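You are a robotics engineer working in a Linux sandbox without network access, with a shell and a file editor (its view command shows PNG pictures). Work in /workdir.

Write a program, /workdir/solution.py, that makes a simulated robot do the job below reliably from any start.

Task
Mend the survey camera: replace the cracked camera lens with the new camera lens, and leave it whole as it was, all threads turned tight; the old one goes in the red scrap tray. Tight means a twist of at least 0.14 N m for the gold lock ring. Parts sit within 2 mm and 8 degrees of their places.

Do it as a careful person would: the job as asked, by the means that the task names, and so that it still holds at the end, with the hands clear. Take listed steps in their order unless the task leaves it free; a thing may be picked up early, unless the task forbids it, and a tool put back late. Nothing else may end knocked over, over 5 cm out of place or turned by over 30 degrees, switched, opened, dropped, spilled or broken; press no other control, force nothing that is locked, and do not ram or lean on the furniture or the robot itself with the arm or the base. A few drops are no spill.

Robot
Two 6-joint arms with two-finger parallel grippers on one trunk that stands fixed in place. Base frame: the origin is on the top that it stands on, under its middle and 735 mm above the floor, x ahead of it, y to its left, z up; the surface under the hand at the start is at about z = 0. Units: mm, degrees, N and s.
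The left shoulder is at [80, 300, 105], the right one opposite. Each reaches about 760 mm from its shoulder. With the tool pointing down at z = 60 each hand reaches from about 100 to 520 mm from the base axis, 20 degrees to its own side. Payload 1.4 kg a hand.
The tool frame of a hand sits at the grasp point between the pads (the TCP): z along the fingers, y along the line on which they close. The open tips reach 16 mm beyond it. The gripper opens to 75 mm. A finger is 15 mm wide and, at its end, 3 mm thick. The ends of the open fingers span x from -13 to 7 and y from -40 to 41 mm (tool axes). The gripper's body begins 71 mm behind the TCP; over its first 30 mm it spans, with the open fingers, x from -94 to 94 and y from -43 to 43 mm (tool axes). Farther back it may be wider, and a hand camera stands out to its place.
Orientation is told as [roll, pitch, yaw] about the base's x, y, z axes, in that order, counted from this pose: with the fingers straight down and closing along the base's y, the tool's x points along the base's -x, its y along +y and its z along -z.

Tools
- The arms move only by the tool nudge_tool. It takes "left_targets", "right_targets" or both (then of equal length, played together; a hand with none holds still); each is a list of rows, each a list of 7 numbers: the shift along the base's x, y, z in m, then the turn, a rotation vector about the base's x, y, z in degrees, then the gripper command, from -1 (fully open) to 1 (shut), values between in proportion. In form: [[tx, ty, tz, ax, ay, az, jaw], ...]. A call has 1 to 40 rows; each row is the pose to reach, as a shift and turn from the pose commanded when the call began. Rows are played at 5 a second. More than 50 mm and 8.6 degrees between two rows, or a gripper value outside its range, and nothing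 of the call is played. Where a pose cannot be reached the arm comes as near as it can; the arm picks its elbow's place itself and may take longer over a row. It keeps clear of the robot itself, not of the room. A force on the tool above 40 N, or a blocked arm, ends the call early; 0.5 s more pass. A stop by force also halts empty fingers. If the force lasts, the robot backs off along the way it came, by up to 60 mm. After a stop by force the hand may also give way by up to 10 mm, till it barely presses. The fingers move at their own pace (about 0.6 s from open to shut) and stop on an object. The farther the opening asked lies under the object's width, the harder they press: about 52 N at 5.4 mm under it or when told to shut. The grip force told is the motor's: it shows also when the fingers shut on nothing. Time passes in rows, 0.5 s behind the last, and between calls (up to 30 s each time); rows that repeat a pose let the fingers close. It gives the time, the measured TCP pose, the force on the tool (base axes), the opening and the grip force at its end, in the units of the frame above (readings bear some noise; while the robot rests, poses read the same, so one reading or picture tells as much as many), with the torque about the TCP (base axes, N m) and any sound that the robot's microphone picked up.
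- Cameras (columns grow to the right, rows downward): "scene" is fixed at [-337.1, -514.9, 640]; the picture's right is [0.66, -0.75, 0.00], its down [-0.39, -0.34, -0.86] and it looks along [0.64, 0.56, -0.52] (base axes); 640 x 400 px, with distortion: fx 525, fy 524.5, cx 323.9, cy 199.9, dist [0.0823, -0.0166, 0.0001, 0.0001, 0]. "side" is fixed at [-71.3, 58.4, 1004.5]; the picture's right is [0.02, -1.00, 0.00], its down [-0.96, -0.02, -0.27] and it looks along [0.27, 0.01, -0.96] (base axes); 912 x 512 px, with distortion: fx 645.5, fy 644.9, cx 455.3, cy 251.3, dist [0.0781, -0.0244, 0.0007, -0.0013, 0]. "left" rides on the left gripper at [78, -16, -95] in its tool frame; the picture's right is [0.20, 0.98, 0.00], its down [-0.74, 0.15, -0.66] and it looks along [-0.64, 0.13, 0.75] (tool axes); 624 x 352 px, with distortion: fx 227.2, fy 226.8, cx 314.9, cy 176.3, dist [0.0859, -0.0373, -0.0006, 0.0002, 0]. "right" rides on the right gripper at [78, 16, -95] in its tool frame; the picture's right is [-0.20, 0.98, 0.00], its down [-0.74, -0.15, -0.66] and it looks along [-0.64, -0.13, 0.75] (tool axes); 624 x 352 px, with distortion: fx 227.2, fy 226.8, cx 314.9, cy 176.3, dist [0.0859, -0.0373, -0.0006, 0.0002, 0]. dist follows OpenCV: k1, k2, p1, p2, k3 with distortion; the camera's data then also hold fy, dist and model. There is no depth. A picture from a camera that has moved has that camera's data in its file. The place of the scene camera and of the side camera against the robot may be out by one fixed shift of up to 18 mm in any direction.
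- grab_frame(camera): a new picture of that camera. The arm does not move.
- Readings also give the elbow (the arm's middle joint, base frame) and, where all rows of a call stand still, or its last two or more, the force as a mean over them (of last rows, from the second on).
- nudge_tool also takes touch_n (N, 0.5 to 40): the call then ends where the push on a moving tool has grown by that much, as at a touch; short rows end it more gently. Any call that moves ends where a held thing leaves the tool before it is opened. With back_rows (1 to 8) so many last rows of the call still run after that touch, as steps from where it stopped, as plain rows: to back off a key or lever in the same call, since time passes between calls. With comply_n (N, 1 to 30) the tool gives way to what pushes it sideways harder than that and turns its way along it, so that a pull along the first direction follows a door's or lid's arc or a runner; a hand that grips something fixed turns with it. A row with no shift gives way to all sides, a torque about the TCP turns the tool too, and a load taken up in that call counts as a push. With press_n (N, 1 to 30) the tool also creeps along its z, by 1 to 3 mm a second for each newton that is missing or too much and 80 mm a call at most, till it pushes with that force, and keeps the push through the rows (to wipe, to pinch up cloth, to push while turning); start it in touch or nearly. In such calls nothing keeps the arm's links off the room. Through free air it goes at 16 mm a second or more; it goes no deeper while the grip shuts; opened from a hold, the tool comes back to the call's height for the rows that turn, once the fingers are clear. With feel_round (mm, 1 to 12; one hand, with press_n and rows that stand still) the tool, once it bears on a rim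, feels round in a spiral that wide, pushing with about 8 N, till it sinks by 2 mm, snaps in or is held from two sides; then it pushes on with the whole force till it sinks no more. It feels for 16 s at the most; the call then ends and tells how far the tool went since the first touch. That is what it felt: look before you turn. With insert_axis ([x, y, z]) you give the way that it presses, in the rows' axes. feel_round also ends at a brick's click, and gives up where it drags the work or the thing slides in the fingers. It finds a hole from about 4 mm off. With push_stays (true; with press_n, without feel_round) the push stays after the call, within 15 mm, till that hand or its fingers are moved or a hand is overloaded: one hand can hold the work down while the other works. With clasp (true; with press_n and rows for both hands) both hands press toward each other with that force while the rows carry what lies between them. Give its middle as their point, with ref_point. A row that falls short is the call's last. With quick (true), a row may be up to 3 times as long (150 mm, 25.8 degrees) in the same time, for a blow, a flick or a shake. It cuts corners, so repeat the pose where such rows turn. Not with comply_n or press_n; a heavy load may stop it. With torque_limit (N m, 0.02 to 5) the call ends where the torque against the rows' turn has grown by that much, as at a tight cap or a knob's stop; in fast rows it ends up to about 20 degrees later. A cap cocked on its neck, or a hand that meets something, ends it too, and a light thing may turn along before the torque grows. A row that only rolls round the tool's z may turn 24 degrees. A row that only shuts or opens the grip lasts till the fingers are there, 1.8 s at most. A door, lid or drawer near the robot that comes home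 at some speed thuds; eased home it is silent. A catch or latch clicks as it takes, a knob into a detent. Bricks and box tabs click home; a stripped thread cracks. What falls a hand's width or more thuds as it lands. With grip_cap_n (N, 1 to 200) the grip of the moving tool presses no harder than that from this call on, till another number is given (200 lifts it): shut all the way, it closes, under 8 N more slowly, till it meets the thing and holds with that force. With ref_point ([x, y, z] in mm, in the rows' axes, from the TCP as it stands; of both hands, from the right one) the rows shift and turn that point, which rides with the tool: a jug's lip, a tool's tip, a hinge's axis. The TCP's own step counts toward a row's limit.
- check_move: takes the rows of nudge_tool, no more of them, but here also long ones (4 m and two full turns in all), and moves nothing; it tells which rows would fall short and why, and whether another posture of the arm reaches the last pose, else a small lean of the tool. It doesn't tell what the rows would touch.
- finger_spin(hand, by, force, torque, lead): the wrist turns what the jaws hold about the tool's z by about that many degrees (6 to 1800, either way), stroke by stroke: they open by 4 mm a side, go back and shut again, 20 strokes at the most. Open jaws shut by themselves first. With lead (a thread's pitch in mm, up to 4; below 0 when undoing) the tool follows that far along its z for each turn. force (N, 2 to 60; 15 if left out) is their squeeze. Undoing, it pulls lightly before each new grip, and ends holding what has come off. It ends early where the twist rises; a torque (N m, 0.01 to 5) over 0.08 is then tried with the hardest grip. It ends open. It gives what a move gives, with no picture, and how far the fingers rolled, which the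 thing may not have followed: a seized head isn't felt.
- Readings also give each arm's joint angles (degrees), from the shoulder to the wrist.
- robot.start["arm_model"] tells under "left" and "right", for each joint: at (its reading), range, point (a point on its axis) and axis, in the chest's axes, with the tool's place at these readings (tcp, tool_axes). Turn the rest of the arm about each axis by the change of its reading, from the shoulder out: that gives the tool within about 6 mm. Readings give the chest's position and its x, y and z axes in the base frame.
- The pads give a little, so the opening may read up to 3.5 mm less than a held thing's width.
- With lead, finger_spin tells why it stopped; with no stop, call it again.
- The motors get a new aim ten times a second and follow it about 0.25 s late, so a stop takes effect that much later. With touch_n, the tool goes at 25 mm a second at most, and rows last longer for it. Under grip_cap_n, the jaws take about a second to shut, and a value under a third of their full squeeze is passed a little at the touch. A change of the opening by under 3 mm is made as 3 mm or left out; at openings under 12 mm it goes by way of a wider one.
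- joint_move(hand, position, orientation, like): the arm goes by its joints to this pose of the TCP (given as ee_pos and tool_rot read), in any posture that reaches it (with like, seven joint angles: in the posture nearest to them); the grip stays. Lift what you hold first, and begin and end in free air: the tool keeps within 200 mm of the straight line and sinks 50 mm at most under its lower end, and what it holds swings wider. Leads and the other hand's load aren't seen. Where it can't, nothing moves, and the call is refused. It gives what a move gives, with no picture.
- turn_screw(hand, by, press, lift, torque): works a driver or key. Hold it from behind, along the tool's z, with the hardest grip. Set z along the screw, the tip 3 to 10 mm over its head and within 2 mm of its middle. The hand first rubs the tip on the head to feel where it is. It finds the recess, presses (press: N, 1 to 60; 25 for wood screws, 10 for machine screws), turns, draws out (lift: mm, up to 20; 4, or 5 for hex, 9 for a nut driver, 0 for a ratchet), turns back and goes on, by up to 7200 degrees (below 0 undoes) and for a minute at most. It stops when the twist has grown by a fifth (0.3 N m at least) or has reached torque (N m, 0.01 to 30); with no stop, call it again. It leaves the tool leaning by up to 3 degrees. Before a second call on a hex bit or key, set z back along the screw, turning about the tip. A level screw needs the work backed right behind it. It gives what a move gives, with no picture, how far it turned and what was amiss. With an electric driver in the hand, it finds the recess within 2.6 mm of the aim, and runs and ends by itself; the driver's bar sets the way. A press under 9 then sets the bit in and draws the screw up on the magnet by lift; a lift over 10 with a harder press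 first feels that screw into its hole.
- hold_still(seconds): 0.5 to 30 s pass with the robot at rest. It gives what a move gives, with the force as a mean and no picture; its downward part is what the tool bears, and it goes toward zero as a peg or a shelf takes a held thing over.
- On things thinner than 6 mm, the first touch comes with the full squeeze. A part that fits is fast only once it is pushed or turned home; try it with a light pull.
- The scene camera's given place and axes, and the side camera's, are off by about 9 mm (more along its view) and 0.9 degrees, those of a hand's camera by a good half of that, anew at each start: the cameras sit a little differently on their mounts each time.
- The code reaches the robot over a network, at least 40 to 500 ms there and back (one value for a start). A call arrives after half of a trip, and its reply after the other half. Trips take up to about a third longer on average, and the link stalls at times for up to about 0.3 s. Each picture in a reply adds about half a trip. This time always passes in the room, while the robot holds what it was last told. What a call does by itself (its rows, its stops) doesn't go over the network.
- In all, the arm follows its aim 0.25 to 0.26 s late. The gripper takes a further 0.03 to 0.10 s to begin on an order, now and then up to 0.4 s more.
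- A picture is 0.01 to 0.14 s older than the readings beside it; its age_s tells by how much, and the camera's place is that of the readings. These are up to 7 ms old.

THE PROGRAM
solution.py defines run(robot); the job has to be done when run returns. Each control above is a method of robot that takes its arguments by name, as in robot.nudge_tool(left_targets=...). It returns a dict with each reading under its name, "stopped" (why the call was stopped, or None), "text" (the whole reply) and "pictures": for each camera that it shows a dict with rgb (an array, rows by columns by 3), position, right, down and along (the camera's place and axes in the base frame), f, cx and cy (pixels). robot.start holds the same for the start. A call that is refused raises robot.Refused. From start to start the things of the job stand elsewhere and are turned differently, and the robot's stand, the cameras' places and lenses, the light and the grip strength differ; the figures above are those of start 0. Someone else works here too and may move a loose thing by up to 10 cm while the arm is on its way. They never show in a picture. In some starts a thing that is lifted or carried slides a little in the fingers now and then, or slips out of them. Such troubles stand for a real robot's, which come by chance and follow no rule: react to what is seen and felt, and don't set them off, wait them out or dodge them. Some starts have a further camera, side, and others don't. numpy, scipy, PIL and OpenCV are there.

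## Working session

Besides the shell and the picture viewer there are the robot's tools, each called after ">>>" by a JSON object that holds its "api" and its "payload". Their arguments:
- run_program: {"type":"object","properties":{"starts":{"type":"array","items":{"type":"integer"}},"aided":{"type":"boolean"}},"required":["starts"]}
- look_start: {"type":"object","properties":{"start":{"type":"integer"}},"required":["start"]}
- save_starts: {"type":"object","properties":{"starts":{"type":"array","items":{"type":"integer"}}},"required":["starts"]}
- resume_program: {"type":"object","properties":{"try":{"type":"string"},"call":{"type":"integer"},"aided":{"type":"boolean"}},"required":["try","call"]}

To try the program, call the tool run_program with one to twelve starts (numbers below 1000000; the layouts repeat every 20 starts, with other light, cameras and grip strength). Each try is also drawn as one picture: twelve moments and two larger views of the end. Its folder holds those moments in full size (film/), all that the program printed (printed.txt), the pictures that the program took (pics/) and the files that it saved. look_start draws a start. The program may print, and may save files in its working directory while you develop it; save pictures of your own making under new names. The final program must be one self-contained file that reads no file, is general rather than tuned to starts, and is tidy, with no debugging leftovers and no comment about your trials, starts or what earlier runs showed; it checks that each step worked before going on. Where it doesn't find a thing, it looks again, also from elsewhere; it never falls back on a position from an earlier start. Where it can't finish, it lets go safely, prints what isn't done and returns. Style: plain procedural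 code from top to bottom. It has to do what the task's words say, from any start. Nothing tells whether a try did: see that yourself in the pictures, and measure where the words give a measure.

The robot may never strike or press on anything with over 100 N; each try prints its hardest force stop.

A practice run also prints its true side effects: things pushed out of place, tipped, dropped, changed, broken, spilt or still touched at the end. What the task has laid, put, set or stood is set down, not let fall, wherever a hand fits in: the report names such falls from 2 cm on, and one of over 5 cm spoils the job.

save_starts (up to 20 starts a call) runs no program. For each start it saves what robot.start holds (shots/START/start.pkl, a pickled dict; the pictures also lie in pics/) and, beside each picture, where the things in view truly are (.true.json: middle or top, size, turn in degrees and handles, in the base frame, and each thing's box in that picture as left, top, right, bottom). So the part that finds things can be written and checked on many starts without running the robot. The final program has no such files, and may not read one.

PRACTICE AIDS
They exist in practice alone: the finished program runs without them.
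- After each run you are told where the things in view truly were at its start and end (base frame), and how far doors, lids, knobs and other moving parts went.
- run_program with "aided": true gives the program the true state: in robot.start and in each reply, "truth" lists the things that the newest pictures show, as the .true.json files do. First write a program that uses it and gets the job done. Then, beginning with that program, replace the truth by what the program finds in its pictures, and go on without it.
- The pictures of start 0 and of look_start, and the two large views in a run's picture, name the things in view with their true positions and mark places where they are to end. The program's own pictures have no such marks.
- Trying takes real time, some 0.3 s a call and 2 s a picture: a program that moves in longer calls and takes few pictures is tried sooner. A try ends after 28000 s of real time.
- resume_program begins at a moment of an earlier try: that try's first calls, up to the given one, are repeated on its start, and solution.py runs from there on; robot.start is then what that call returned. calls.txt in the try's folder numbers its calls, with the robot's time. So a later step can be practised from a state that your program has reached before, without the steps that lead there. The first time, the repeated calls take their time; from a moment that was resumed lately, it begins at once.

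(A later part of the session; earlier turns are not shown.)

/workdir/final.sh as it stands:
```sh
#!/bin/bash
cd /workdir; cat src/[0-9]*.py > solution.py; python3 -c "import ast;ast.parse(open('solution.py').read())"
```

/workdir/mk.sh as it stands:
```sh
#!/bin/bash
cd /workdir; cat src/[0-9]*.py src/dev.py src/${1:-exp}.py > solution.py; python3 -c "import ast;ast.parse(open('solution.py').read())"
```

```bash
cd /workdir && python3 - <<'E'
import cv2,numpy as np,glob
rows=[]
for s,ns in ((112,(234,237,241,246,259,262)),(113,(249,252,256,261,276,281)),(115,(240,243,248,253,264,269))):
    row=[]
    for n in ns:
        f=glob.glob('runs/040_start%d/pics/%03d_*.png'%(s,n))[0]; im=cv2.imread(f)[50:210,250:380]
        im=cv2.resize((255*(im/255)**.65).astype(np.uint8),None,fx=2.6,fy=2.6,interpolation=cv2.INTER_CUBIC); cv2.putText(im,'%d %d'%(s,n),(2,14),0,.5,(0,255,255),1); row.append(im)
    rows.append(np.hstack(row))
cv2.imwrite('sheet.png',np.vstack(rows))
E
```

```text
(no output)
```

View /workdir/sheet.png

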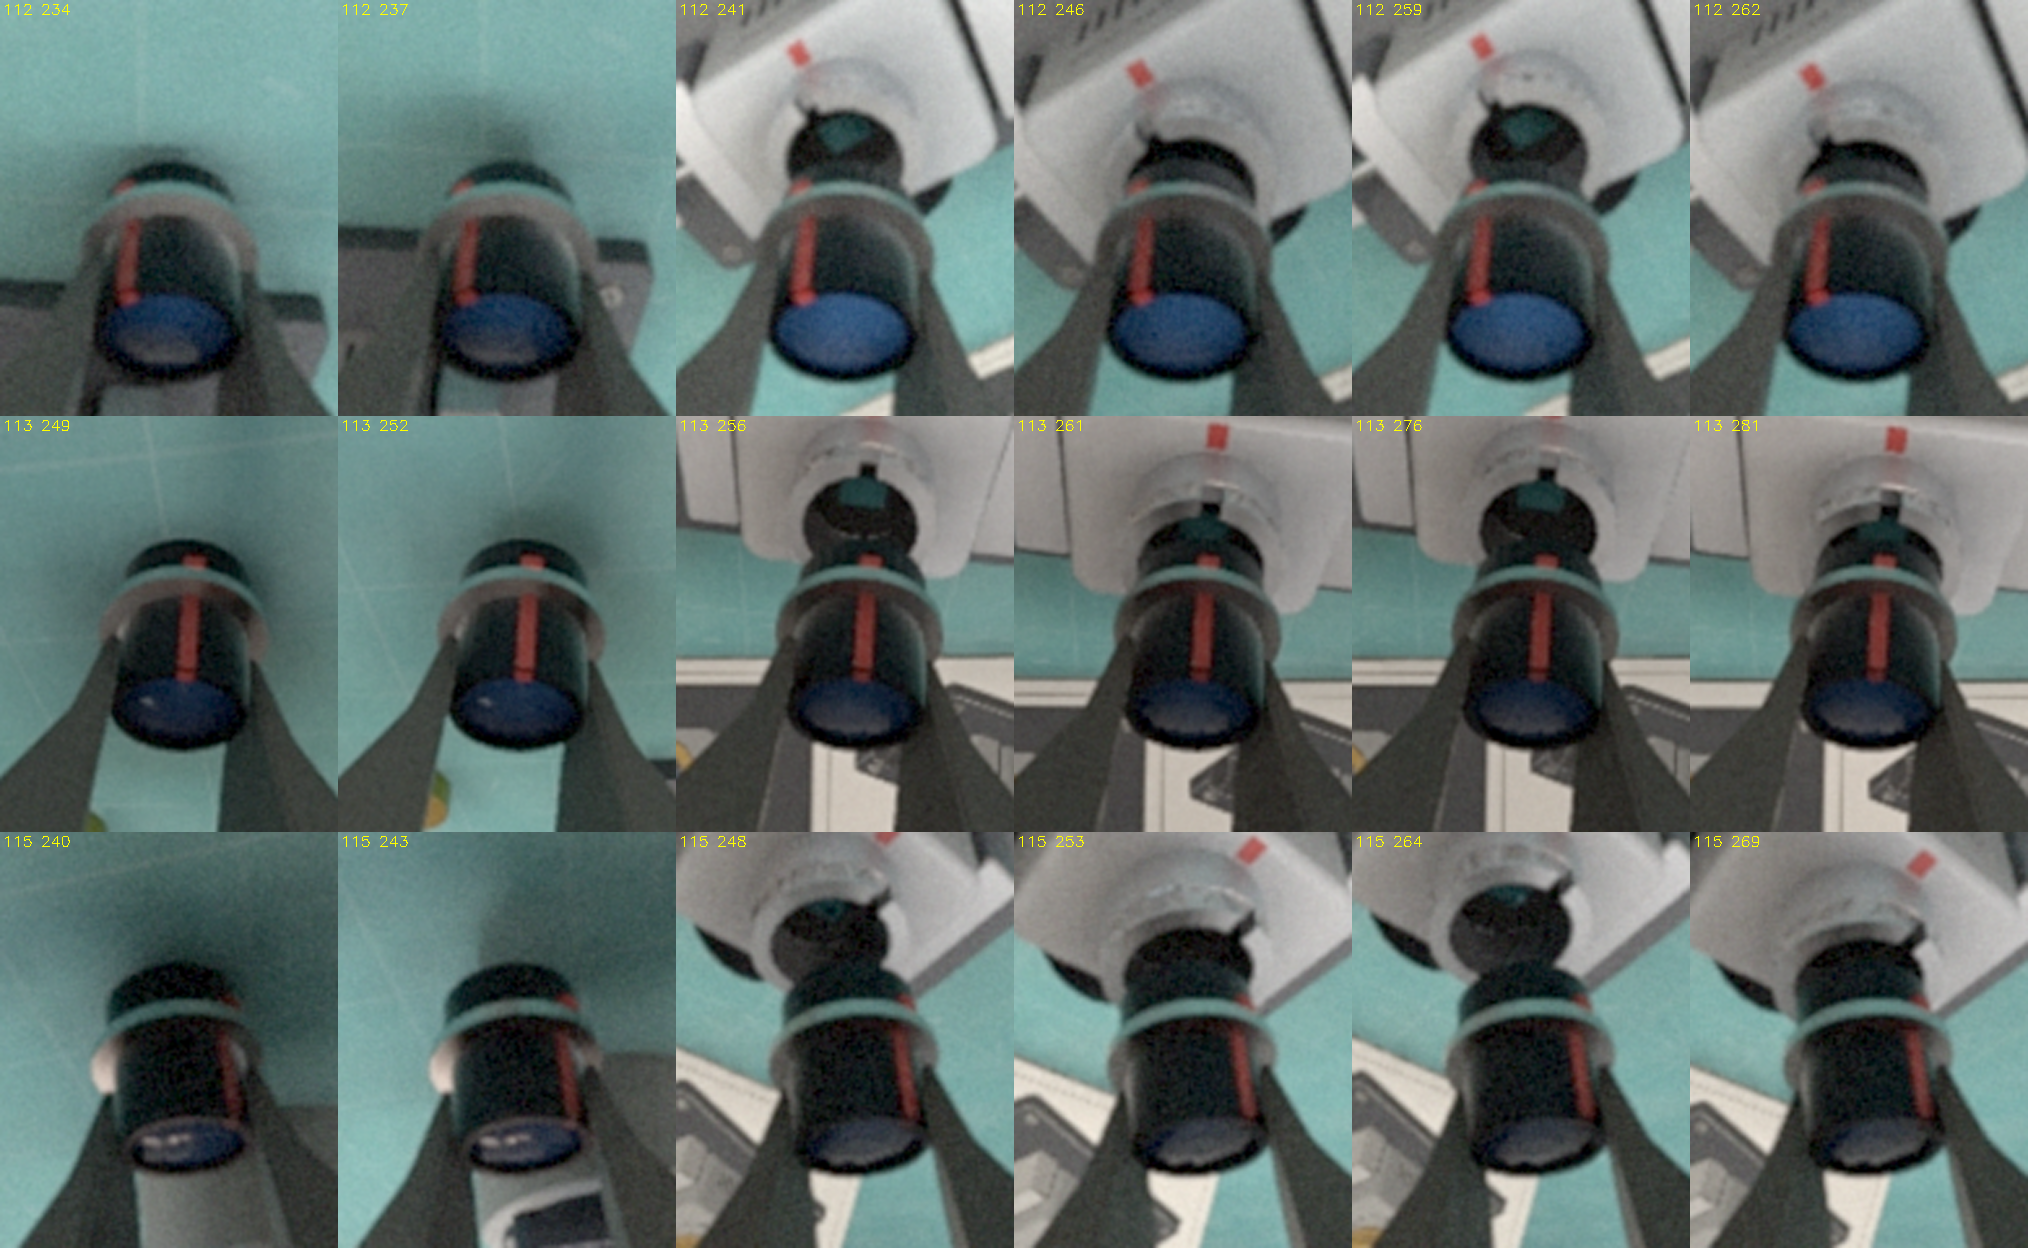

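```bash
cd /workdir && cat > solution.py <<'E'
def run(robot):
    s = robot.start
    for h in ("left", "right"):
        if s[h + "_finger_force"] > 5:
            print(s["stopped"], [s[h + k] for k in ("_ee_pos", "_tool_rot", "_ft_force", "_finger_gap")])
    r = robot.grab_frame(camera="scene")
    print([(o["centre"], o["yaw"], o["tilt"]) for o in r.get("truth") or [] if o["name"].startswith("new")])
E
for x in "112 211 222" "113 224 237" "115 217 227"; do set -- $x; awk -v a=$2 -v b=$3 '$1>=a&&$1<=b{printf "%s:%.1f ",$1,$2-t}{t=$2}END{print ""}' runs/040_start$1/calls.txt; done; grep -h -A12 "lower <.* 63.4\]" runs/035_start7[23]/log.txt | cut -c1-150
```

```text
211:0.1 212:1.3 213:1.1 214:1.0 215:1.0 216:1.1 217:1.0 218:1.0 219:1.0 220:1.1 221:0.3 222:1.3 
224:0.2 225:1.4 226:1.1 227:1.1 228:1.1 229:1.2 230:1.1 231:1.1 232:1.1 233:1.2 234:1.1 235:1.1 236:0.5 237:1.6 
217:0.1 218:1.3 219:1.0 220:1.1 221:1.0 222:1.0 223:1.0 224:1.1 225:1.0 226:0.3 227:1.3 
 207     lower <[328.4 147.9  63.4] y-179.9 t0.0> 14.65
 208         .move 1 <[327.7 148.3 120.9] y-41.4 t8.0> miss [-0.2 -0.9 -0.5  0.1  0.1 -0.6] F [-2.5  1.4 -0.7] gap 28.9
 209         .move 1 <[327.7 148.3 117.8] y-41.4 t8.0> miss [ 0.7 -0.9  0.7 -0.1 -0.  -0.1] F [ 0.5 -0.8  1.3] gap 28.9
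 210         .move 1 <[327.7 148.3 116.1] y-41.4 t8.0> miss [ 0.3 -0.3 -0.7 -0.   0.  -0.1] F [ 2.3 -0.3  1.3] gap 28.9
 211         .move 1 <[327.7 148.3 112.9] y-41.4 t8.0> miss [ 0.6  0.2 -1.1 -0.1 -0.  -0. ] F [ 3.4 -2.5  0.1] gap 28.9
 211       slide left <[327.7 148.3 112.7] y-41.4 t8.0> 2.50 9 -> True
 212         .move 1 <[327.7 148.3 106.8] y-41.4 t8.0> miss [ 0.1 -0.6  0.2 -0.1 -0.  -0. ] F [-2.3  1.  -1.6] gap 28.9
 213         .move 1 <[327.7 148.3 105. ] y-41.4 t8.0> miss [ 0.3 -0.2  1.1 -0.1 -0.   0.1] F [ 1.3 -0.4  0.8] gap 28.9
 214         .move 1 <[327.7 148.3 105. ] y-41.4 t8.0> miss [ 0.5  0.5 -0.9 -0.1 -0.   0.2] F [ 2.6 -1.   1.8] gap 28.9
 214       slide left <[327.7 148.3 105. ] y-41.4 t8.0> 5 9 -> True
 215         .move 1 <[327.7 148.3 101.6] y-41.4 t8.0> miss [ 0.1 -0.6  0.7 -0.2 -0.1 -0. ] F [ 1.9 -1.2  0.8] gap 28.9
 216         .move 1 <[327.7 148.3  99.8] y-41.4 t8.0> miss [-0.1 -0.6  1.8 -0.  -0.1  0. ] F [ 1.3 -1.1  6.7] gap 28.9
 216       slide left <[327.7 148.3  96. ] y-41.4 t8.0> 2.50 5 -> False
--
 242     lower <[378.   -0.   63.4] y-179.9 t0.0> 14.65
 243         .move 1 <[376.    0.1 123.2] y-5.6 t16.6> miss [ 1.1  0.6  0.4  0.2 -0.   0.3] F [ 1.8 -2.6  0.5] gap 28.8
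 244         .move 1 <[376.    0.1 121.1] y-5.6 t16.6> miss [-0.6  0.4 -1.4  0.1 -0.2  0.1] F [ 4.5 -4.2  1.1] gap 28.8
 245         .move 1 <[376.    0.1 117.2] y-5.6 t16.6> miss [ 0.3  0.1  2.4 -0.2 -0.1 -0. ] F [-2.   0.9 -1.4] gap 28.8
 246         .move 1 <[376.    0.1 117.2] y-5.6 t16.6> miss [ 0.8  0.5 -0.1 -0.2 -0.1  0. ] F [ 2.2 -2.9  1.6] gap 28.8
 247         .move 1 <[376.    0.1 114.6] y-5.6 t16.6> miss [ 0.2 -1.2  0.3 -0.1 -0.2 -0.2] F [-4.1  3.4 -2.6] gap 28.8
 247       slide left <[376.    0.1 114.1] y-5.6 t16.6> 2.50 9 -> True
 248         .move 1 <[376.    0.1 109.9] y-5.6 t16.6> miss [ 0.  -0.7 -0.3 -0.  -0.1 -0.1] F [ 3.6 -2.   1.2] gap 28.8
 249         .move 1 <[376.    0.1 106.5] y-5.6 t16.6> miss [ 0.4 -0.6 -0.8  0.  -0.1 -0. ] F [ 4.5 -3.8  1.5] gap 28.8
 249       slide left <[376.    0.1 106.5] y-5.6 t16.6> 5 9 -> True
 250         .move 1 <[376.    0.1 103.2] y-5.6 t16.6> miss [ 1.   0.   0.  -0.1  0.   0. ] F [ 1.1 -1.5  0.1] gap 28.8
 251         .move 1 <[376.    0.1 100.7] y-5.6 t16.6> miss [ 0.7  0.1  2.1 -0.3 -0.2  0.1] F [ 3.8 -4.6  4.9] gap 28.8
 252         .move 1 <[376.    0.1 100.3] y-5.6 t16.6> miss [-0.7 -1.   2.2 -0.5 -0.5 -0.2] F [ 3.5 -2.6  6.8] gap 28.8
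```

>>> {"api": "resume_program", "payload": {"try": "040_start112", "call": 217, "aided": true}}

```text
start 112: the program ran to its end; ended at 348 s after 1 calls; force stops 0; side effects: optic lens is still touched; picture: runs/041_start112/film.png
truly, at the start (base frame, mm): new camera lens middle [248.0, 207.0, 20.0], turned -59.0 degrees; gold lock ring middle [330.0, 150.0, 79.0], turned -90.0 degrees; cracked camera lens middle [330.0, 150.0, 83.0], turned -90.0 degrees; optic scrap top [300.0, -85.0, 4.0], turned -94.0 degrees; leaflet middle [584.0, 254.0, 133.0], turned -79.0 degrees; black cell carrier middle [570.0, -370.0, 49.0], turned -100.0 degrees; red scrap tray middle [300.0, -85.0, 15.0], turned -94.0 degrees; red motor arm middle [670.0, -170.0, 25.0], turned 170.0 degrees
truly, at the end (base frame, mm): new camera lens middle [331.0, 149.0, 100.0], turned -91.0 degrees; gold lock ring middle [182.0, 105.0, 7.0], turned 117.0 degrees; cracked camera lens middle [295.0, -57.0, 24.0], turned -112.0 degrees; optic scrap top [300.0, -85.0, 4.0], turned -94.0 degrees; red scrap tray middle [300.0, -85.0, 15.0], turned -94.0 degrees; leaflet middle [584.0, 254.0, 133.0], turned -79.0 degrees; black cell carrier middle [570.0, -370.0, 49.0], turned -100.0 degrees
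None [[333.2, 153.7, 115.6], [-1.1, -6.6, -44.7], [-2.7, 1.6, -3.0], 28.9]
[([331.0, 149.0, 100.0], -91.0, 1)]
```

>>> {"api": "resume_program", "payload": {"try": "040_start113", "call": 232, "aided": true}}

```text
start 113: the program ran to its end; ended at 430 s after 1 calls; force stops 0; side effects: optic lens is still touched; picture: runs/042_start113/film.png
truly, at the start (base frame, mm): new camera lens middle [298.0, 215.0, 20.0], turned 166.0 degrees; gold lock ring middle [380.0, 0.0, 79.0], turned -90.0 degrees; cracked camera lens middle [380.0, 0.0, 83.0], turned -90.0 degrees; optic scrap top [350.0, -235.0, 4.0], turned -94.0 degrees; red scrap tray middle [350.0, -235.0, 15.0], turned -94.0 degrees; red motor arm middle [720.0, -320.0, 25.0], turned 170.0 degrees; black cell carrier middle [620.0, -520.0, 49.0], turned -100.0 degrees; leaflet middle [613.0, 12.0, 133.0], turned -80.0 degrees
truly, at the end (base frame, mm): new camera lens middle [382.0, -2.0, 98.0], turned -90.0 degrees; gold lock ring middle [221.0, 82.0, 7.0], turned 20.0 degrees; cracked camera lens middle [360.0, -214.0, 24.0], turned -110.0 degrees; optic scrap top [350.0, -235.0, 4.0], turned -94.0 degrees; leaflet middle [613.0, 12.0, 133.0], turned -80.0 degrees; red scrap tray middle [350.0, -235.0, 15.0], turned -94.0 degrees; black cell carrier middle [620.0, -520.0, 49.0], turned -100.0 degrees
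None [[381.9, -2.1, 116.8], [0.2, -16.7, -10.2], [-3.7, 4.5, -2.2], 28.6]
[([382.0, -2.0, 98.0], -90.0, 1)]
```

>>> {"api": "resume_program", "payload": {"try": "040_start115", "call": 222, "aided": true}}

```text
start 115: the program ran to its end; ended at 378 s after 1 calls; force stops 0; side effects: optic lens is still touched; picture: runs/043_start115/film.png
truly, at the start (base frame, mm): new camera lens middle [106.0, 19.0, 20.0], turned 42.0 degrees; gold lock ring middle [230.0, 0.0, 79.0], turned -90.0 degrees; cracked camera lens middle [230.0, 0.0, 83.0], turned -90.0 degrees; optic scrap top [200.0, -235.0, 4.0], turned -94.0 degrees; red scrap tray middle [200.0, -235.0, 15.0], turned -94.0 degrees; red motor arm middle [570.0, -320.0, 25.0], turned 170.0 degrees; black cell carrier middle [470.0, -520.0, 49.0], turned -100.0 degrees; leaflet middle [472.0, -34.0, 133.0], turned -96.0 degrees
truly, at the end (base frame, mm): new camera lens middle [229.0, 1.0, 101.0], turned -88.0 degrees; gold lock ring middle [301.0, -161.0, 7.0], turned 87.0 degrees; cracked camera lens middle [210.0, -214.0, 24.0], turned -160.0 degrees; optic scrap top [200.0, -235.0, 4.0], turned -94.0 degrees; leaflet middle [472.0, -34.0, 133.0], turned -96.0 degrees; red scrap tray middle [200.0, -235.0, 15.0], turned -94.0 degrees
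None [[220.0, 3.9, 125.1], [5.9, -26.5, 47.4], [-1.7, -2.4, -2.5], 28.8]
[([229.0, 1.0, 101.0], -88.0, 1)]
```

>>> {"api": "resume_program", "payload": {"try": "040_start112", "call": 216, "aided": true}}

```text
start 112: the program ran to its end; ended at 347 s after 1 calls; force stops 0; side effects: optic lens is still touched; picture: runs/044_start112/film.png
truly, at the start (base frame, mm): new camera lens middle [248.0, 207.0, 20.0], turned -59.0 degrees; gold lock ring middle [330.0, 150.0, 79.0], turned -90.0 degrees; cracked camera lens middle [330.0, 150.0, 83.0], turned -90.0 degrees; optic scrap top [300.0, -85.0, 4.0], turned -94.0 degrees; leaflet middle [584.0, 254.0, 133.0], turned -79.0 degrees; black cell carrier middle [570.0, -370.0, 49.0], turned -100.0 degrees; red scrap tray middle [300.0, -85.0, 15.0], turned -94.0 degrees; red motor arm middle [670.0, -170.0, 25.0], turned 170.0 degrees
truly, at the end (base frame, mm): new camera lens middle [327.0, 151.0, 97.0], turned -91.0 degrees; gold lock ring middle [182.0, 105.0, 7.0], turned 117.0 degrees; cracked camera lens middle [295.0, -57.0, 24.0], turned -112.0 degrees; optic scrap top [300.0, -85.0, 4.0], turned -94.0 degrees; red scrap tray middle [300.0, -85.0, 15.0], turned -94.0 degrees; leaflet middle [584.0, 254.0, 133.0], turned -79.0 degrees; black cell carrier middle [570.0, -370.0, 49.0], turned -100.0 degrees
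None [[328.4, 155.7, 112.5], [-1.3, -5.6, -44.8], [2.5, -1.0, 10.2], 28.9]
[([327.0, 151.0, 97.0], -91.0, 0)]
```

>>> {"api": "resume_program", "payload": {"try": "040_start113", "call": 231, "aided": true}}

```text
start 113: the program ran to its end; ended at 429 s after 1 calls; force stops 0; side effects: optic lens is still touched; picture: runs/045_start113/film.png
truly, at the start (base frame, mm): new camera lens middle [298.0, 215.0, 20.0], turned 166.0 degrees; gold lock ring middle [380.0, 0.0, 79.0], turned -90.0 degrees; cracked camera lens middle [380.0, 0.0, 83.0], turned -90.0 degrees; optic scrap top [350.0, -235.0, 4.0], turned -94.0 degrees; red scrap tray middle [350.0, -235.0, 15.0], turned -94.0 degrees; red motor arm middle [720.0, -320.0, 25.0], turned 170.0 degrees; black cell carrier middle [620.0, -520.0, 49.0], turned -100.0 degrees; leaflet middle [613.0, 12.0, 133.0], turned -80.0 degrees
truly, at the end (base frame, mm): new camera lens middle [378.0, 1.0, 98.0], turned -90.0 degrees; gold lock ring middle [221.0, 82.0, 7.0], turned 20.0 degrees; cracked camera lens middle [360.0, -214.0, 24.0], turned -110.0 degrees; optic scrap top [350.0, -235.0, 4.0], turned -94.0 degrees; leaflet middle [613.0, 12.0, 133.0], turned -80.0 degrees; red scrap tray middle [350.0, -235.0, 15.0], turned -94.0 degrees; black cell carrier middle [620.0, -520.0, 49.0], turned -100.0 degrees
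None [[378.2, 1.3, 115.2], [0.6, -16.1, -10.3], [1.0, 0.0, 13.1], 28.6]
[([378.0, 1.0, 98.0], -90.0, 0)]
```

>>> {"api": "resume_program", "payload": {"try": "040_start115", "call": 221, "aided": true}}

```text
start 115: the program ran to its end; ended at 377 s after 1 calls; force stops 0; side effects: optic lens is still touched; optic lens does not stay where it was left; picture: runs/046_start115/film.png
truly, at the start (base frame, mm): new camera lens middle [106.0, 19.0, 20.0], turned 42.0 degrees; gold lock ring middle [230.0, 0.0, 79.0], turned -90.0 degrees; cracked camera lens middle [230.0, 0.0, 83.0], turned -90.0 degrees; optic scrap top [200.0, -235.0, 4.0], turned -94.0 degrees; red scrap tray middle [200.0, -235.0, 15.0], turned -94.0 degrees; red motor arm middle [570.0, -320.0, 25.0], turned 170.0 degrees; black cell carrier middle [470.0, -520.0, 49.0], turned -100.0 degrees; leaflet middle [472.0, -34.0, 133.0], turned -96.0 degrees
truly, at the end (base frame, mm): new camera lens middle [228.0, -2.0, 98.0], turned -88.0 degrees; gold lock ring middle [301.0, -161.0, 7.0], turned 87.0 degrees; cracked camera lens middle [210.0, -214.0, 24.0], turned -160.0 degrees; optic scrap top [200.0, -235.0, 4.0], turned -94.0 degrees; leaflet middle [472.0, -34.0, 133.0], turned -96.0 degrees; red scrap tray middle [200.0, -235.0, 15.0], turned -94.0 degrees
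None [[218.5, 1.5, 121.1], [5.8, -25.8, 47.5], [-0.5, 0.0, 10.3], 28.8]
[([228.0, -2.0, 98.0], -88.0, 1)]
```

```bash
cd /workdir && cp final_v2.py solution.py && md5sum solution.py && python3 - <<'E'
import glob,re
for r in sorted(glob.glob('runs/036_*')+glob.glob('runs/040_*')):
    s=''.join({'grab_frame':'G','check_move':'c','nudge_tool':'n'}[l.split()[3]] for l in open(r+'/calls.txt'))
    print(r[5:],[m.start() for m in re.finditer(r'Gn{7,14}cnGn{1,4}Gn{7,}',s)],end='; ')
E
```

```text
7a81362bfbba906d2ac0e4d5607c75b1  solution.py
036_start100 []; 036_start101 []; 036_start102 [222]; 036_start103 []; 036_start104 []; 036_start105 []; 036_start106 []; 036_start107 []; 036_start108 []; 036_start109 []; 040_start110 []; 040_start111 []; 040_start112 [210]; 040_start113 [223]; 040_start114 []; 040_start115 [216]; 040_start116 []; 040_start117 []; 040_start118 []; 040_start119 []; 
```

View /workdir/runs/040_start113/film.png

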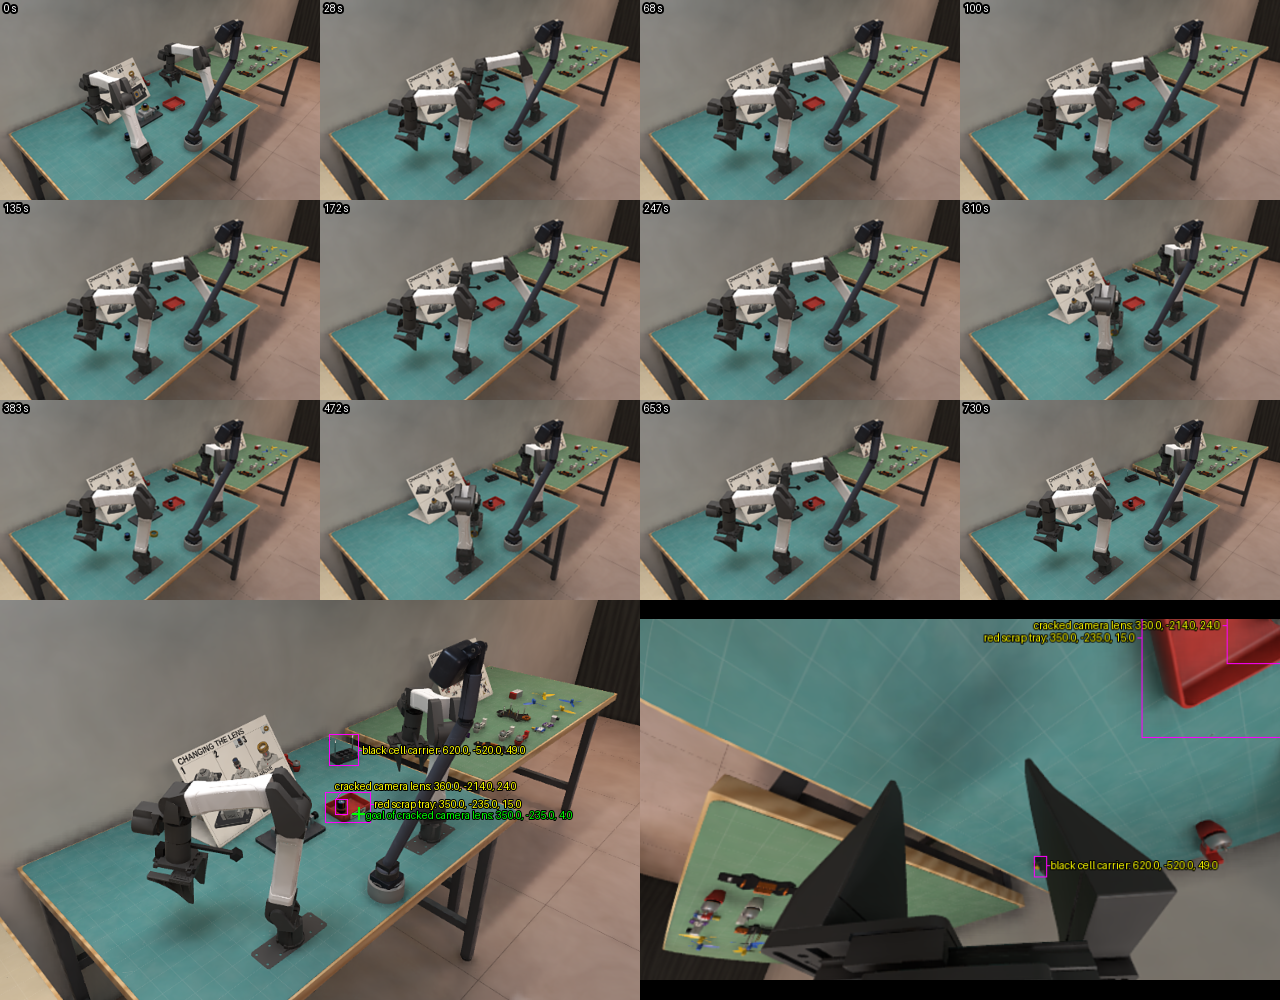

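```bash
cd /workdir && ./mk.sh
```

```text
(no output)
```

>>> {"api": "run_program", "payload": {"starts": [102,112,113,115,132,133,135,122], "aided": true}}

```text
start 102: the program ran to its end; ended at 616 s after 388 calls; force stops 0; side effects: none; picture: runs/047_start102/film.png
truly, at the start (base frame, mm): new camera lens middle [360.0, 117.0, 20.0], turned -19.0 degrees; gold lock ring middle [380.0, 0.0, 79.0], turned -90.0 degrees; cracked camera lens middle [380.0, 0.0, 83.0], turned -90.0 degrees; optic scrap top [350.0, -235.0, 4.0], turned -94.0 degrees; red scrap tray middle [350.0, -235.0, 15.0], turned -94.0 degrees; red motor arm middle [720.0, -320.0, 25.0], turned 170.0 degrees; black cell carrier middle [620.0, -520.0, 49.0], turned -100.0 degrees; leaflet middle [614.0, 3.0, 133.0], turned -96.0 degrees
truly, at the end (base frame, mm): new camera lens middle [380.0, 0.0, 83.0], turned -92.0 degrees; gold lock ring middle [380.0, 0.0, 79.0], turned 123.0 degrees; cracked camera lens middle [351.0, -213.0, 24.0], turned -109.0 degrees; optic scrap top [350.0, -235.0, 4.0], turned -94.0 degrees; red scrap tray middle [350.0, -235.0, 15.0], turned -94.0 degrees; black cell carrier middle [620.0, -520.0, 49.0], turned -100.0 degrees
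Done: the new lens is locked in, and the cracked one lies in the tray.
cpu 17 thread 1 setbacks []

start 112: the program ran to its end; ended at 603 s after 371 calls; force stops 0; side effects: none; picture: runs/047_start112/film.png
truly, at the start (base frame, mm): new camera lens middle [248.0, 207.0, 20.0], turned -59.0 degrees; gold lock ring middle [330.0, 150.0, 79.0], turned -90.0 degrees; cracked camera lens middle [330.0, 150.0, 83.0], turned -90.0 degrees; optic scrap top [300.0, -85.0, 4.0], turned -94.0 degrees; leaflet middle [584.0, 254.0, 133.0], turned -79.0 degrees; black cell carrier middle [570.0, -370.0, 49.0], turned -100.0 degrees; red scrap tray middle [300.0, -85.0, 15.0], turned -94.0 degrees; red motor arm middle [670.0, -170.0, 25.0], turned 170.0 degrees
truly, at the end (base frame, mm): new camera lens middle [330.0, 150.0, 83.0], turned -91.0 degrees; gold lock ring middle [330.0, 150.0, 79.0], turned 133.0 degrees; cracked camera lens middle [292.0, -61.0, 24.0], turned -111.0 degrees; optic scrap top [300.0, -85.0, 4.0], turned -94.0 degrees; black cell carrier middle [570.0, -370.0, 49.0], turned -100.0 degrees; red scrap tray middle [300.0, -85.0, 15.0], turned -94.0 degrees; leaflet middle [584.0, 254.0, 133.0], turned -79.0 degrees
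Trying again with the new lens: the new lens does not go down to its place.
Done: the new lens is locked in, and the cracked one lies in the tray.
cpu 24 thread 18 setbacks ['the new lens does not go down to its ']

start 113: the program ran to its end; ended at 716 s after 385 calls; force stops 0; side effects: none; picture: runs/047_start113/film.png
truly, at the start (base frame, mm): new camera lens middle [298.0, 215.0, 20.0], turned 166.0 degrees; gold lock ring middle [380.0, 0.0, 79.0], turned -90.0 degrees; cracked camera lens middle [380.0, 0.0, 83.0], turned -90.0 degrees; optic scrap top [350.0, -235.0, 4.0], turned -94.0 degrees; red scrap tray middle [350.0, -235.0, 15.0], turned -94.0 degrees; red motor arm middle [720.0, -320.0, 25.0], turned 170.0 degrees; black cell carrier middle [620.0, -520.0, 49.0], turned -100.0 degrees; leaflet middle [613.0, 12.0, 133.0], turned -80.0 degrees
truly, at the end (base frame, mm): new camera lens middle [380.0, 0.0, 83.0], turned -88.0 degrees; gold lock ring middle [380.0, 0.0, 79.0], turned 30.0 degrees; cracked camera lens middle [357.0, -214.0, 24.0], turned -110.0 degrees; optic scrap top [350.0, -235.0, 4.0], turned -94.0 degrees; red scrap tray middle [350.0, -235.0, 15.0], turned -94.0 degrees; black cell carrier middle [620.0, -520.0, 49.0], turned -100.0 degrees
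Done: the new lens is locked in, and the cracked one lies in the tray.
cpu 17 thread 13 setbacks []

start 115: the program ran to its end; ended at 635 s after 376 calls; force stops 0; side effects: none; picture: runs/047_start115/film.png
truly, at the start (base frame, mm): new camera lens middle [106.0, 19.0, 20.0], turned 42.0 degrees; gold lock ring middle [230.0, 0.0, 79.0], turned -90.0 degrees; cracked camera lens middle [230.0, 0.0, 83.0], turned -90.0 degrees; optic scrap top [200.0, -235.0, 4.0], turned -94.0 degrees; red scrap tray middle [200.0, -235.0, 15.0], turned -94.0 degrees; red motor arm middle [570.0, -320.0, 25.0], turned 170.0 degrees; black cell carrier middle [470.0, -520.0, 49.0], turned -100.0 degrees; leaflet middle [472.0, -34.0, 133.0], turned -96.0 degrees
truly, at the end (base frame, mm): new camera lens middle [230.0, 0.0, 83.0], turned -89.0 degrees; gold lock ring middle [230.0, 0.0, 79.0], turned 58.0 degrees; cracked camera lens middle [210.0, -214.0, 24.0], turned -159.0 degrees; optic scrap top [200.0, -235.0, 4.0], turned -94.0 degrees; red scrap tray middle [200.0, -235.0, 15.0], turned -94.0 degrees; black cell carrier middle [470.0, -520.0, 49.0], turned -100.0 degrees; red motor arm middle [570.0, -320.0, 25.0], turned 170.0 degrees
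Done: the new lens is locked in, and the cracked one lies in the tray.
cpu 25 thread -19 setbacks []

start 132: the program ran to its end; ended at 682 s after 418 calls; force stops 0; side effects: none; picture: runs/047_start132/film.png
truly, at the start (base frame, mm): new camera lens middle [248.0, 207.0, 20.0], turned -59.0 degrees; gold lock ring middle [330.0, 150.0, 79.0], turned -90.0 degrees; cracked camera lens middle [330.0, 150.0, 83.0], turned -90.0 degrees; optic scrap top [300.0, -85.0, 4.0], turned -94.0 degrees; leaflet middle [584.0, 254.0, 133.0], turned -79.0 degrees; black cell carrier middle [570.0, -370.0, 49.0], turned -100.0 degrees; red scrap tray middle [300.0, -85.0, 15.0], turned -94.0 degrees; red motor arm middle [670.0, -170.0, 25.0], turned 170.0 degrees
truly, at the end (base frame, mm): new camera lens middle [330.0, 150.0, 83.0], turned -90.0 degrees; gold lock ring middle [330.0, 150.0, 79.0], turned 117.0 degrees; cracked camera lens middle [303.0, -61.0, 24.0], turned -112.0 degrees; black cell carrier middle [570.0, -370.0, 49.0], turned -100.0 degrees; red scrap tray middle [300.0, -85.0, 15.0], turned -94.0 degrees; leaflet middle [584.0, 254.0, 133.0], turned -79.0 degrees
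Trying again with the ring: the ring is not where it was.
Done: the new lens is locked in, and the cracked one lies in the tray.
cpu 29 thread 13 setbacks ["the ring is not where it was') share "]

start 133: the program ran to its end; ended at 614 s after 364 calls; force stops 0; side effects: none; picture: runs/047_start133/film.png
truly, at the start (base frame, mm): new camera lens middle [298.0, 215.0, 20.0], turned 166.0 degrees; gold lock ring middle [380.0, 0.0, 79.0], turned -90.0 degrees; cracked camera lens middle [380.0, 0.0, 83.0], turned -90.0 degrees; optic scrap top [350.0, -235.0, 4.0], turned -94.0 degrees; red scrap tray middle [350.0, -235.0, 15.0], turned -94.0 degrees; red motor arm middle [720.0, -320.0, 25.0], turned 170.0 degrees; black cell carrier middle [620.0, -520.0, 49.0], turned -100.0 degrees; leaflet middle [613.0, 12.0, 133.0], turned -80.0 degrees
truly, at the end (base frame, mm): new camera lens middle [380.0, 0.0, 83.0], turned -90.0 degrees; gold lock ring middle [380.0, 0.0, 79.0], turned 31.0 degrees; cracked camera lens middle [361.0, -213.0, 24.0], turned -109.0 degrees; optic scrap top [350.0, -235.0, 4.0], turned -94.0 degrees; red scrap tray middle [350.0, -235.0, 15.0], turned -94.0 degrees; black cell carrier middle [620.0, -520.0, 49.0], turned -100.0 degrees
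Done: the new lens is locked in, and the cracked one lies in the tray.
cpu 17 thread 16 setbacks []

start 135: the program ran to its end; ended at 916 s after 451 calls; force stops 0; side effects: none; picture: runs/047_start135/film.png
truly, at the start (base frame, mm): new camera lens middle [106.0, 19.0, 20.0], turned 42.0 degrees; gold lock ring middle [230.0, 0.0, 79.0], turned -90.0 degrees; cracked camera lens middle [230.0, 0.0, 83.0], turned -90.0 degrees; optic scrap top [200.0, -235.0, 4.0], turned -94.0 degrees; red scrap tray middle [200.0, -235.0, 15.0], turned -94.0 degrees; red motor arm middle [570.0, -320.0, 25.0], turned 170.0 degrees; black cell carrier middle [470.0, -520.0, 49.0], turned -100.0 degrees; leaflet middle [472.0, -34.0, 133.0], turned -96.0 degrees
truly, at the end (base frame, mm): new camera lens middle [230.0, 0.0, 83.0], turned -88.0 degrees; gold lock ring middle [230.0, 0.0, 79.0], turned 99.0 degrees; cracked camera lens middle [209.0, -214.0, 24.0], turned -161.0 degrees; optic scrap top [200.0, -235.0, 4.0], turned -94.0 degrees; red scrap tray middle [200.0, -235.0, 15.0], turned -94.0 degrees; black cell carrier middle [470.0, -520.0, 49.0], turned -100.0 degrees; red motor arm middle [570.0, -320.0, 25.0], turned 170.0 degrees
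Trying again with the ring: stopped in row 2 (right hand): the held thing left the tool; the commanded pose is now the measured one.
Trying again with the ring: stopped in row 1 (right hand): the held thing left the tool; the commanded pose is now the measured one.
Done: the new lens is locked in, and the cracked one lies in the tray.
cpu 33 thread 18 setbacks ['stopped in row 2 (right hand): the he', 'stopped in row 1 (right hand): the he']

start 122: the program ran to its end; ended at 713 s after 381 calls; force stops 0; side effects: none; picture: runs/047_start122/film.png
truly, at the start (base frame, mm): new camera lens middle [360.0, 117.0, 20.0], turned -19.0 degrees; gold lock ring middle [380.0, 0.0, 79.0], turned -90.0 degrees; cracked camera lens middle [380.0, 0.0, 83.0], turned -90.0 degrees; optic scrap top [350.0, -235.0, 4.0], turned -94.0 degrees; red scrap tray middle [350.0, -235.0, 15.0], turned -94.0 degrees; red motor arm middle [720.0, -320.0, 25.0], turned 170.0 degrees; black cell carrier middle [620.0, -520.0, 49.0], turned -100.0 degrees; leaflet middle [614.0, 3.0, 133.0], turned -96.0 degrees
truly, at the end (base frame, mm): new camera lens middle [380.0, 0.0, 83.0], turned -92.0 degrees; gold lock ring middle [380.0, 0.0, 79.0], turned 134.0 degrees; cracked camera lens middle [350.0, -213.0, 24.0], turned -109.0 degrees; optic scrap top [350.0, -235.0, 4.0], turned -94.0 degrees; red scrap tray middle [350.0, -235.0, 15.0], turned -94.0 degrees; black cell carrier middle [620.0, -520.0, 49.0], turned -100.0 degrees
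Done: the new lens is locked in, and the cracked one lies in the tray.
cpu 17 thread 16 setbacks []
```

```bash
cd /workdir && cp final_v2.py solution.py && for r in runs/047_*; do echo -n "${r:14}: "; awk '/take new lens/{f=1} /take ring/{f=0} f&&/grip change/{sub(/.*grip change /,"");printf "%s  ",$0}' $r/log.txt; echo; done; awk '/take new lens/{f=1} /take ring/{f=0} f' runs/047_start112/log.txt | awk '/ put /{g=1} g' | cut -c1-170 | head -42
```

```text
102: [ 0.1 -0.1 -0.3  0.   0.4  0. ] 0.65  [-0.   0.   0.1 -0.  -0.1 -0. ] 0.84  [ 0.   0.2 -0.   0.   0.   0. ] 0.62  
112: [ 0.3 -0.1  0.   0.   0.3  0. ] 0.67  [ 0.   0.1 -0.  -0.  -0.3 -0. ] 0.79  [ 0.1 -0.  -0.1  0.   0.1  0. ] 0.72  [-0.  -0.   0.   0.   0.1  0. ] 0.71  [-0.   0.1 -0.  -0.  -0.2 -0. ] 0.71  
113: [0.1 0.1 0.  0.  0.1 0. ] 0.78  [-0.1 -0.   0.1 -0.  -0.4 -0. ] 0.55  [0. 0. 0. 0. 0. 0.] 0.35  
115: [-0.8 -0.1 -1.4 -0.   0.8 -0. ] 0.65  [ 0.  -0.1 -0.1  0.  -0.   0. ] 0.52  [0. 0. 0. 0. 0. 0.] 0.28  
122: [ 0.2 -0.2 -0.3  0.   0.4  0. ] 0.71  [-0.1  0.2  0.2 -0.  -0.1 -0. ] 0.84  [ 0.1  0.2 -0.1  0.   0.1  0. ] 0.76  
132: [-0.2  0.  -0.9 -0.   0.1 -0. ] 0.77  [-0.   0.1  0.2 -0.   0.  -0. ] 0.78  [-0.  0.  0.  0. -0.  0.] 0.66  
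133: [-0.5  0.1 -0.4  0.  -0.1  0. ] 0.88  [ 0.1 -0.  -0.1 -0.   0.3 -0. ] 0.75  [ 0.1 -0.   0.  -0.   0.4 -0. ] 0.40  
135: [-0.8 -0.1 -0.9 -0.   0.3 -0. ] 0.64  [ 0.1 -0.1  0.2 -0.   0.5 -0. ] 0.54  [0. 0. 0. 0. 0. 0.] 0.36  
 197   put <[328.6 147.4  63.4] y179.8 t0.0>
 198       .move 7 <[327.6 148.4 140. ] y-42.3 t8.0> miss [ 0.3  0.6  1.4  0.6 -0.2  0.3] F [-3.2  2.3 -2. ] gap 28.9
 199     look 33 left sure <[327.7 149.2 141.9] y-42.0 t7.7> jump (0.61, 0.10) F [-3.2  2.3 -2. ] gap 28.9 gold[181, 104, 7] y114 t0 crack[292, -61, 24] y-111 t0 new[330,
 199     grip change [ 0.   0.1 -0.  -0.  -0.3 -0. ] 0.79
 199     aim <[328.6 147.4  63.4] y179.8 t0.0> shot -> <[328.9 147.3  63.4] y179.8 t0.0>
 200       .move 1 <[327.9 148.  124.8] y-42.3 t7.7> miss [-2.6  2.3  1.5  0.2  0.6 -0.1] F [0.4 0.3 0.2] gap 28.9
 201       .move 1 <[327.9 148.  123.8] y-42.3 t7.7> miss [ 0.1 -0.5  0.  -0.2  0.1 -0.2] F [-1.5 -0.7  0.3] gap 28.9
 202     look 34 left sure <[328.  147.  123.8] y-42.7 t7.6> jump (0.56, 0.21) F [-1.5 -0.7  0.3] gap 28.9 gold[181, 104, 7] y114 t0 crack[292, -61, 24] y-111 t0 new[329,
 202     grip change [ 0.1 -0.  -0.1  0.   0.1  0. ] 0.72
 202     aim <[328.9 147.3  63.4] y179.8 t0.0> shot -> <[329.  147.5  63.4] y179.8 t0.0>
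 202     lower <[329.  147.5  63.4] y179.8 t0.0> 14.65
 203         .move 1 <[328.1 148.2 121.3] y-42.3 t7.8> miss [ 0.6 -1.6 -1.  -0.1  0.  -0.4] F [ 3.  -1.4  1.4] gap 28.9
 204         .move 1 <[328.1 148.2 117.8] y-42.3 t7.8> miss [-1.1  0.2 -1.  -0.1  0.2 -0.3] F [ 2.6 -1.5  1.4] gap 28.9
 205         .move 1 <[328.1 148.2 114.3] y-42.3 t7.8> miss [-0.9  0.6  2.1 -0.1  0.3 -0.2] F [ 2.4 -2.2  6.4] gap 28.9
 206         .move 1 <[328.1 148.2 113.9] y-42.3 t7.8> miss [-1.1  0.2  2.3 -0.2 -0.   0.1] F [ 2.7 -0.9 11. ] gap 28.9
 206       slide left <[328.1 148.2 112.7] y-42.3 t7.8> 2.50 9 -> False
 206      -> 14.17
 206     EXC put Setback('the new lens does not go down to its place')
 206   recover
 207       .move 1 <[327.  148.4 123.2] y-42.2 t8.0> miss [ 2.6 -1.4 -4.  -0.3 -0.6  0.2] F [-3.   0.9 -2.6] gap 28.9
 208       .move 1 <[327.  148.4 126.2] y-42.2 t8.0> miss [ 2.3 -1.1 -0.6 -0.3 -0.6  0.2] F [-2.4  0.7 -1.6] gap 28.9
 209       .move 1 <[327.  148.4 132.6] y-42.2 t8.0> miss [-0.7  0.5 -0.   0.1  0.1  0.2] F [-3.4  1.3 -2.3] gap 28.9
 210       .move 1 <[327.  148.4 136.2] y-42.2 t8.0> miss [ 0.5 -0.4  0.6  0.   0.   0.1] F [ 1.2 -0.4 -0.3] gap 28.9
 210     slide left <[327.  148.4 136.2] y-42.2 t8.0> 7 20 -> True
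 210   plan_carry new lens ([328.99 147.49  63.35]) (179.78) -> ((left, 8, 350), <[329.  147.5  63.4] y179.8 t0.0>, True)
 211   put <[329.  147.5  63.4] y179.8 t0.0>
 212       .move 2 <[328.1 148.2 140. ] y-42.3 t7.8> miss [-0.7 -0.2 -0.4 -0.2 -0.   0.2] F [-2.7  1.6 -2.4] gap 28.9
 213     look 35 left sure <[326.8 147.8 139.7] y-42.1 t8.1> jump (0.64, 0.20) F [-2.7  1.6 -2.4] gap 28.9 gold[181, 104, 7] y114 t0 crack[292, -61, 24] y-111 t0 new[329,
 213     grip change [-0.  -0.   0.   0.   0.1  0. ] 0.71
 213     aim <[329.  147.5  63.4] y179.8 t0.0> shot -> <[328.7 147.6  63.4] y179.8 t0.0>
 214       .move 1 <[327.8 148.3 124.7] y-42.3 t8.0> miss [-2.7  0.5  2.2  0.3  0.6  0.1] F [-0.4  0.4  0.7] gap 28.9
 215       .move 1 <[327.8 148.3 123.7] y-42.3 t8.0> miss [-0.2 -0.2 -1.5  0.1  0.3  0.2] F [ 2.4 -1.7  0.4] gap 28.9
 216       .move 1 <[327.8 148.3 123.7] y-42.3 t8.0> miss [ 0.8 -0.3 -0.9  0.   0.   0. ] F [-1.9  0.3 -2. ] gap 28.9
 217       .move 1 <[327.8 148.3 123.7] y-42.3 t8.0> miss [ 1.5 -0.2 -0.2 -0.  -0.2 -0.3] F [ 1.9 -0.8 -0.2] gap 28.9
 218     look 36 left sure <[328.7 148.  122.9] y-42.7 t8.1> jump (0.80, 0.06) F [ 1.9 -0.8 -0.2] gap 28.9 gold[181, 104, 7] y114 t0 crack[292, -61, 24] y-111 t0 new[331,
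 218     grip change [-0.   0.1 -0.  -0.  -0.2 -0. ] 0.71
 218     aim <[328.7 147.6  63.4] y179.8 t0.0> shot -> <[328.6 147.6  63.4] y179.8 t0.0>
 218     lower <[328.6 147.6  63.4] y179.8 t0.0> 14.65
 219         .move 1 <[327.7 148.2 120.4] y-42.3 t7.7> miss [-1.5  1.   0.3  0.2  0.1 -0.5] F [ 3.6 -1.6  1.2] gap 28.9
 220         .move 1 <[327.7 148.2 118.2] y-42.3 t7.7> miss [ 0.3  0.7  1.9  0.  -0.2 -0.3] F [ 1.7 -1.   0.8] gap 28.9
 221         .move 1 <[327.7 148.2 117.7] y-42.3 t7.7> miss [ 0.1  0.9 -0.2  0.2  0.  -0.3] F [-3.3  1.2 -1.6] gap 28.9
 222         .move 1 <[327.7 148.2 115. ] y-42.3 t7.7> miss [ 0.1 -0.5 -0.5 -0.1 -0.2  0.1] F [ 1.4  0.1 -0.3] gap 28.9
```

```bash
cd /workdir && ./final.sh && cmp solution.py final_v2.py && md5sum solution.py && grep -c -i "truth\|pickle\|open(" solution.py; tail -16 solution.py
```

```text
7a81362bfbba906d2ac0e4d5607c75b1  solution.py
0

def run(robot):
    begin(robot)
    steps = [("finding the parts", look_round),
             ("taking the lock ring off", take_ring_off),
             ("putting the cracked lens in the tray", scrap_old_lens),
             ("fitting the new lens", fit_new_lens),
             ("screwing the lock ring tight", lock_new_lens)]
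    try:
        while steps:
            steps[0][1]()
            steps.pop(0)
        print("Done: the new lens is locked in, and the cracked one lies in the tray.")
    except Exception as trouble:
        print(f"Stopped: {trouble}. Not done: {'; '.join(words for words, _ in steps)}.")
    stand_clear()
```

>>> {"api": "run_program", "payload": {"starts": [140,147], "aided": false}}

```text
start 140: the program ran to its end; ended at 594 s after 366 calls; force stops 0; side effects: none; picture: runs/048_start140/film.png
truly, at the start (base frame, mm): new camera lens middle [150.0, 25.0, 20.0], turned 8.0 degrees; gold lock ring middle [230.0, 100.0, 79.0], turned -90.0 degrees; cracked camera lens middle [230.0, 100.0, 83.0], turned -90.0 degrees; optic scrap top [200.0, -135.0, 4.0], turned -94.0 degrees; black cell carrier middle [470.0, -420.0, 49.0], turned -100.0 degrees; leaflet middle [512.0, 142.0, 133.0], turned -90.0 degrees; red motor arm middle [570.0, -220.0, 25.0], turned 170.0 degrees; red scrap tray middle [200.0, -135.0, 15.0], turned -94.0 degrees
truly, at the end (base frame, mm): new camera lens middle [230.0, 100.0, 83.0], turned -91.0 degrees; gold lock ring middle [230.0, 100.0, 79.0], turned 133.0 degrees; cracked camera lens middle [211.0, -113.0, 24.0], turned 149.0 degrees; optic scrap top [200.0, -135.0, 4.0], turned -94.0 degrees; black cell carrier middle [470.0, -420.0, 49.0], turned -100.0 degrees; red scrap tray middle [200.0, -135.0, 15.0], turned -94.0 degrees; leaflet middle [512.0, 142.0, 133.0], turned -90.0 degrees; red motor arm middle [570.0, -220.0, 25.0], turned 170.0 degrees
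Done: the new lens is locked in, and the cracked one lies in the tray.

start 147: the program ran to its end; ended at 604 s after 377 calls; force stops 0; side effects: none; picture: runs/048_start147/film.png
truly, at the start (base frame, mm): new camera lens middle [205.0, 228.0, 20.0], turned -74.0 degrees; gold lock ring middle [230.0, 100.0, 79.0], turned -90.0 degrees; cracked camera lens middle [230.0, 100.0, 83.0], turned -90.0 degrees; optic scrap top [200.0, -135.0, 4.0], turned -94.0 degrees; black cell carrier middle [470.0, -420.0, 49.0], turned -100.0 degrees; red motor arm middle [570.0, -220.0, 25.0], turned 170.0 degrees; leaflet middle [478.0, 120.0, 133.0], turned -76.0 degrees; red scrap tray middle [200.0, -135.0, 15.0], turned -94.0 degrees
truly, at the end (base frame, mm): new camera lens middle [230.0, 100.0, 83.0], turned -91.0 degrees; gold lock ring middle [230.0, 100.0, 79.0], turned 136.0 degrees; cracked camera lens middle [201.0, -112.0, 24.0], turned -112.0 degrees; optic scrap top [200.0, -135.0, 4.0], turned -94.0 degrees; black cell carrier middle [470.0, -420.0, 49.0], turned -100.0 degrees; red scrap tray middle [200.0, -135.0, 15.0], turned -94.0 degrees; leaflet middle [478.0, 120.0, 133.0], turned -76.0 degrees; red motor arm middle [570.0, -220.0, 25.0], turned 170.0 degrees
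Done: the new lens is locked in, and the cracked one lies in the tray.
```

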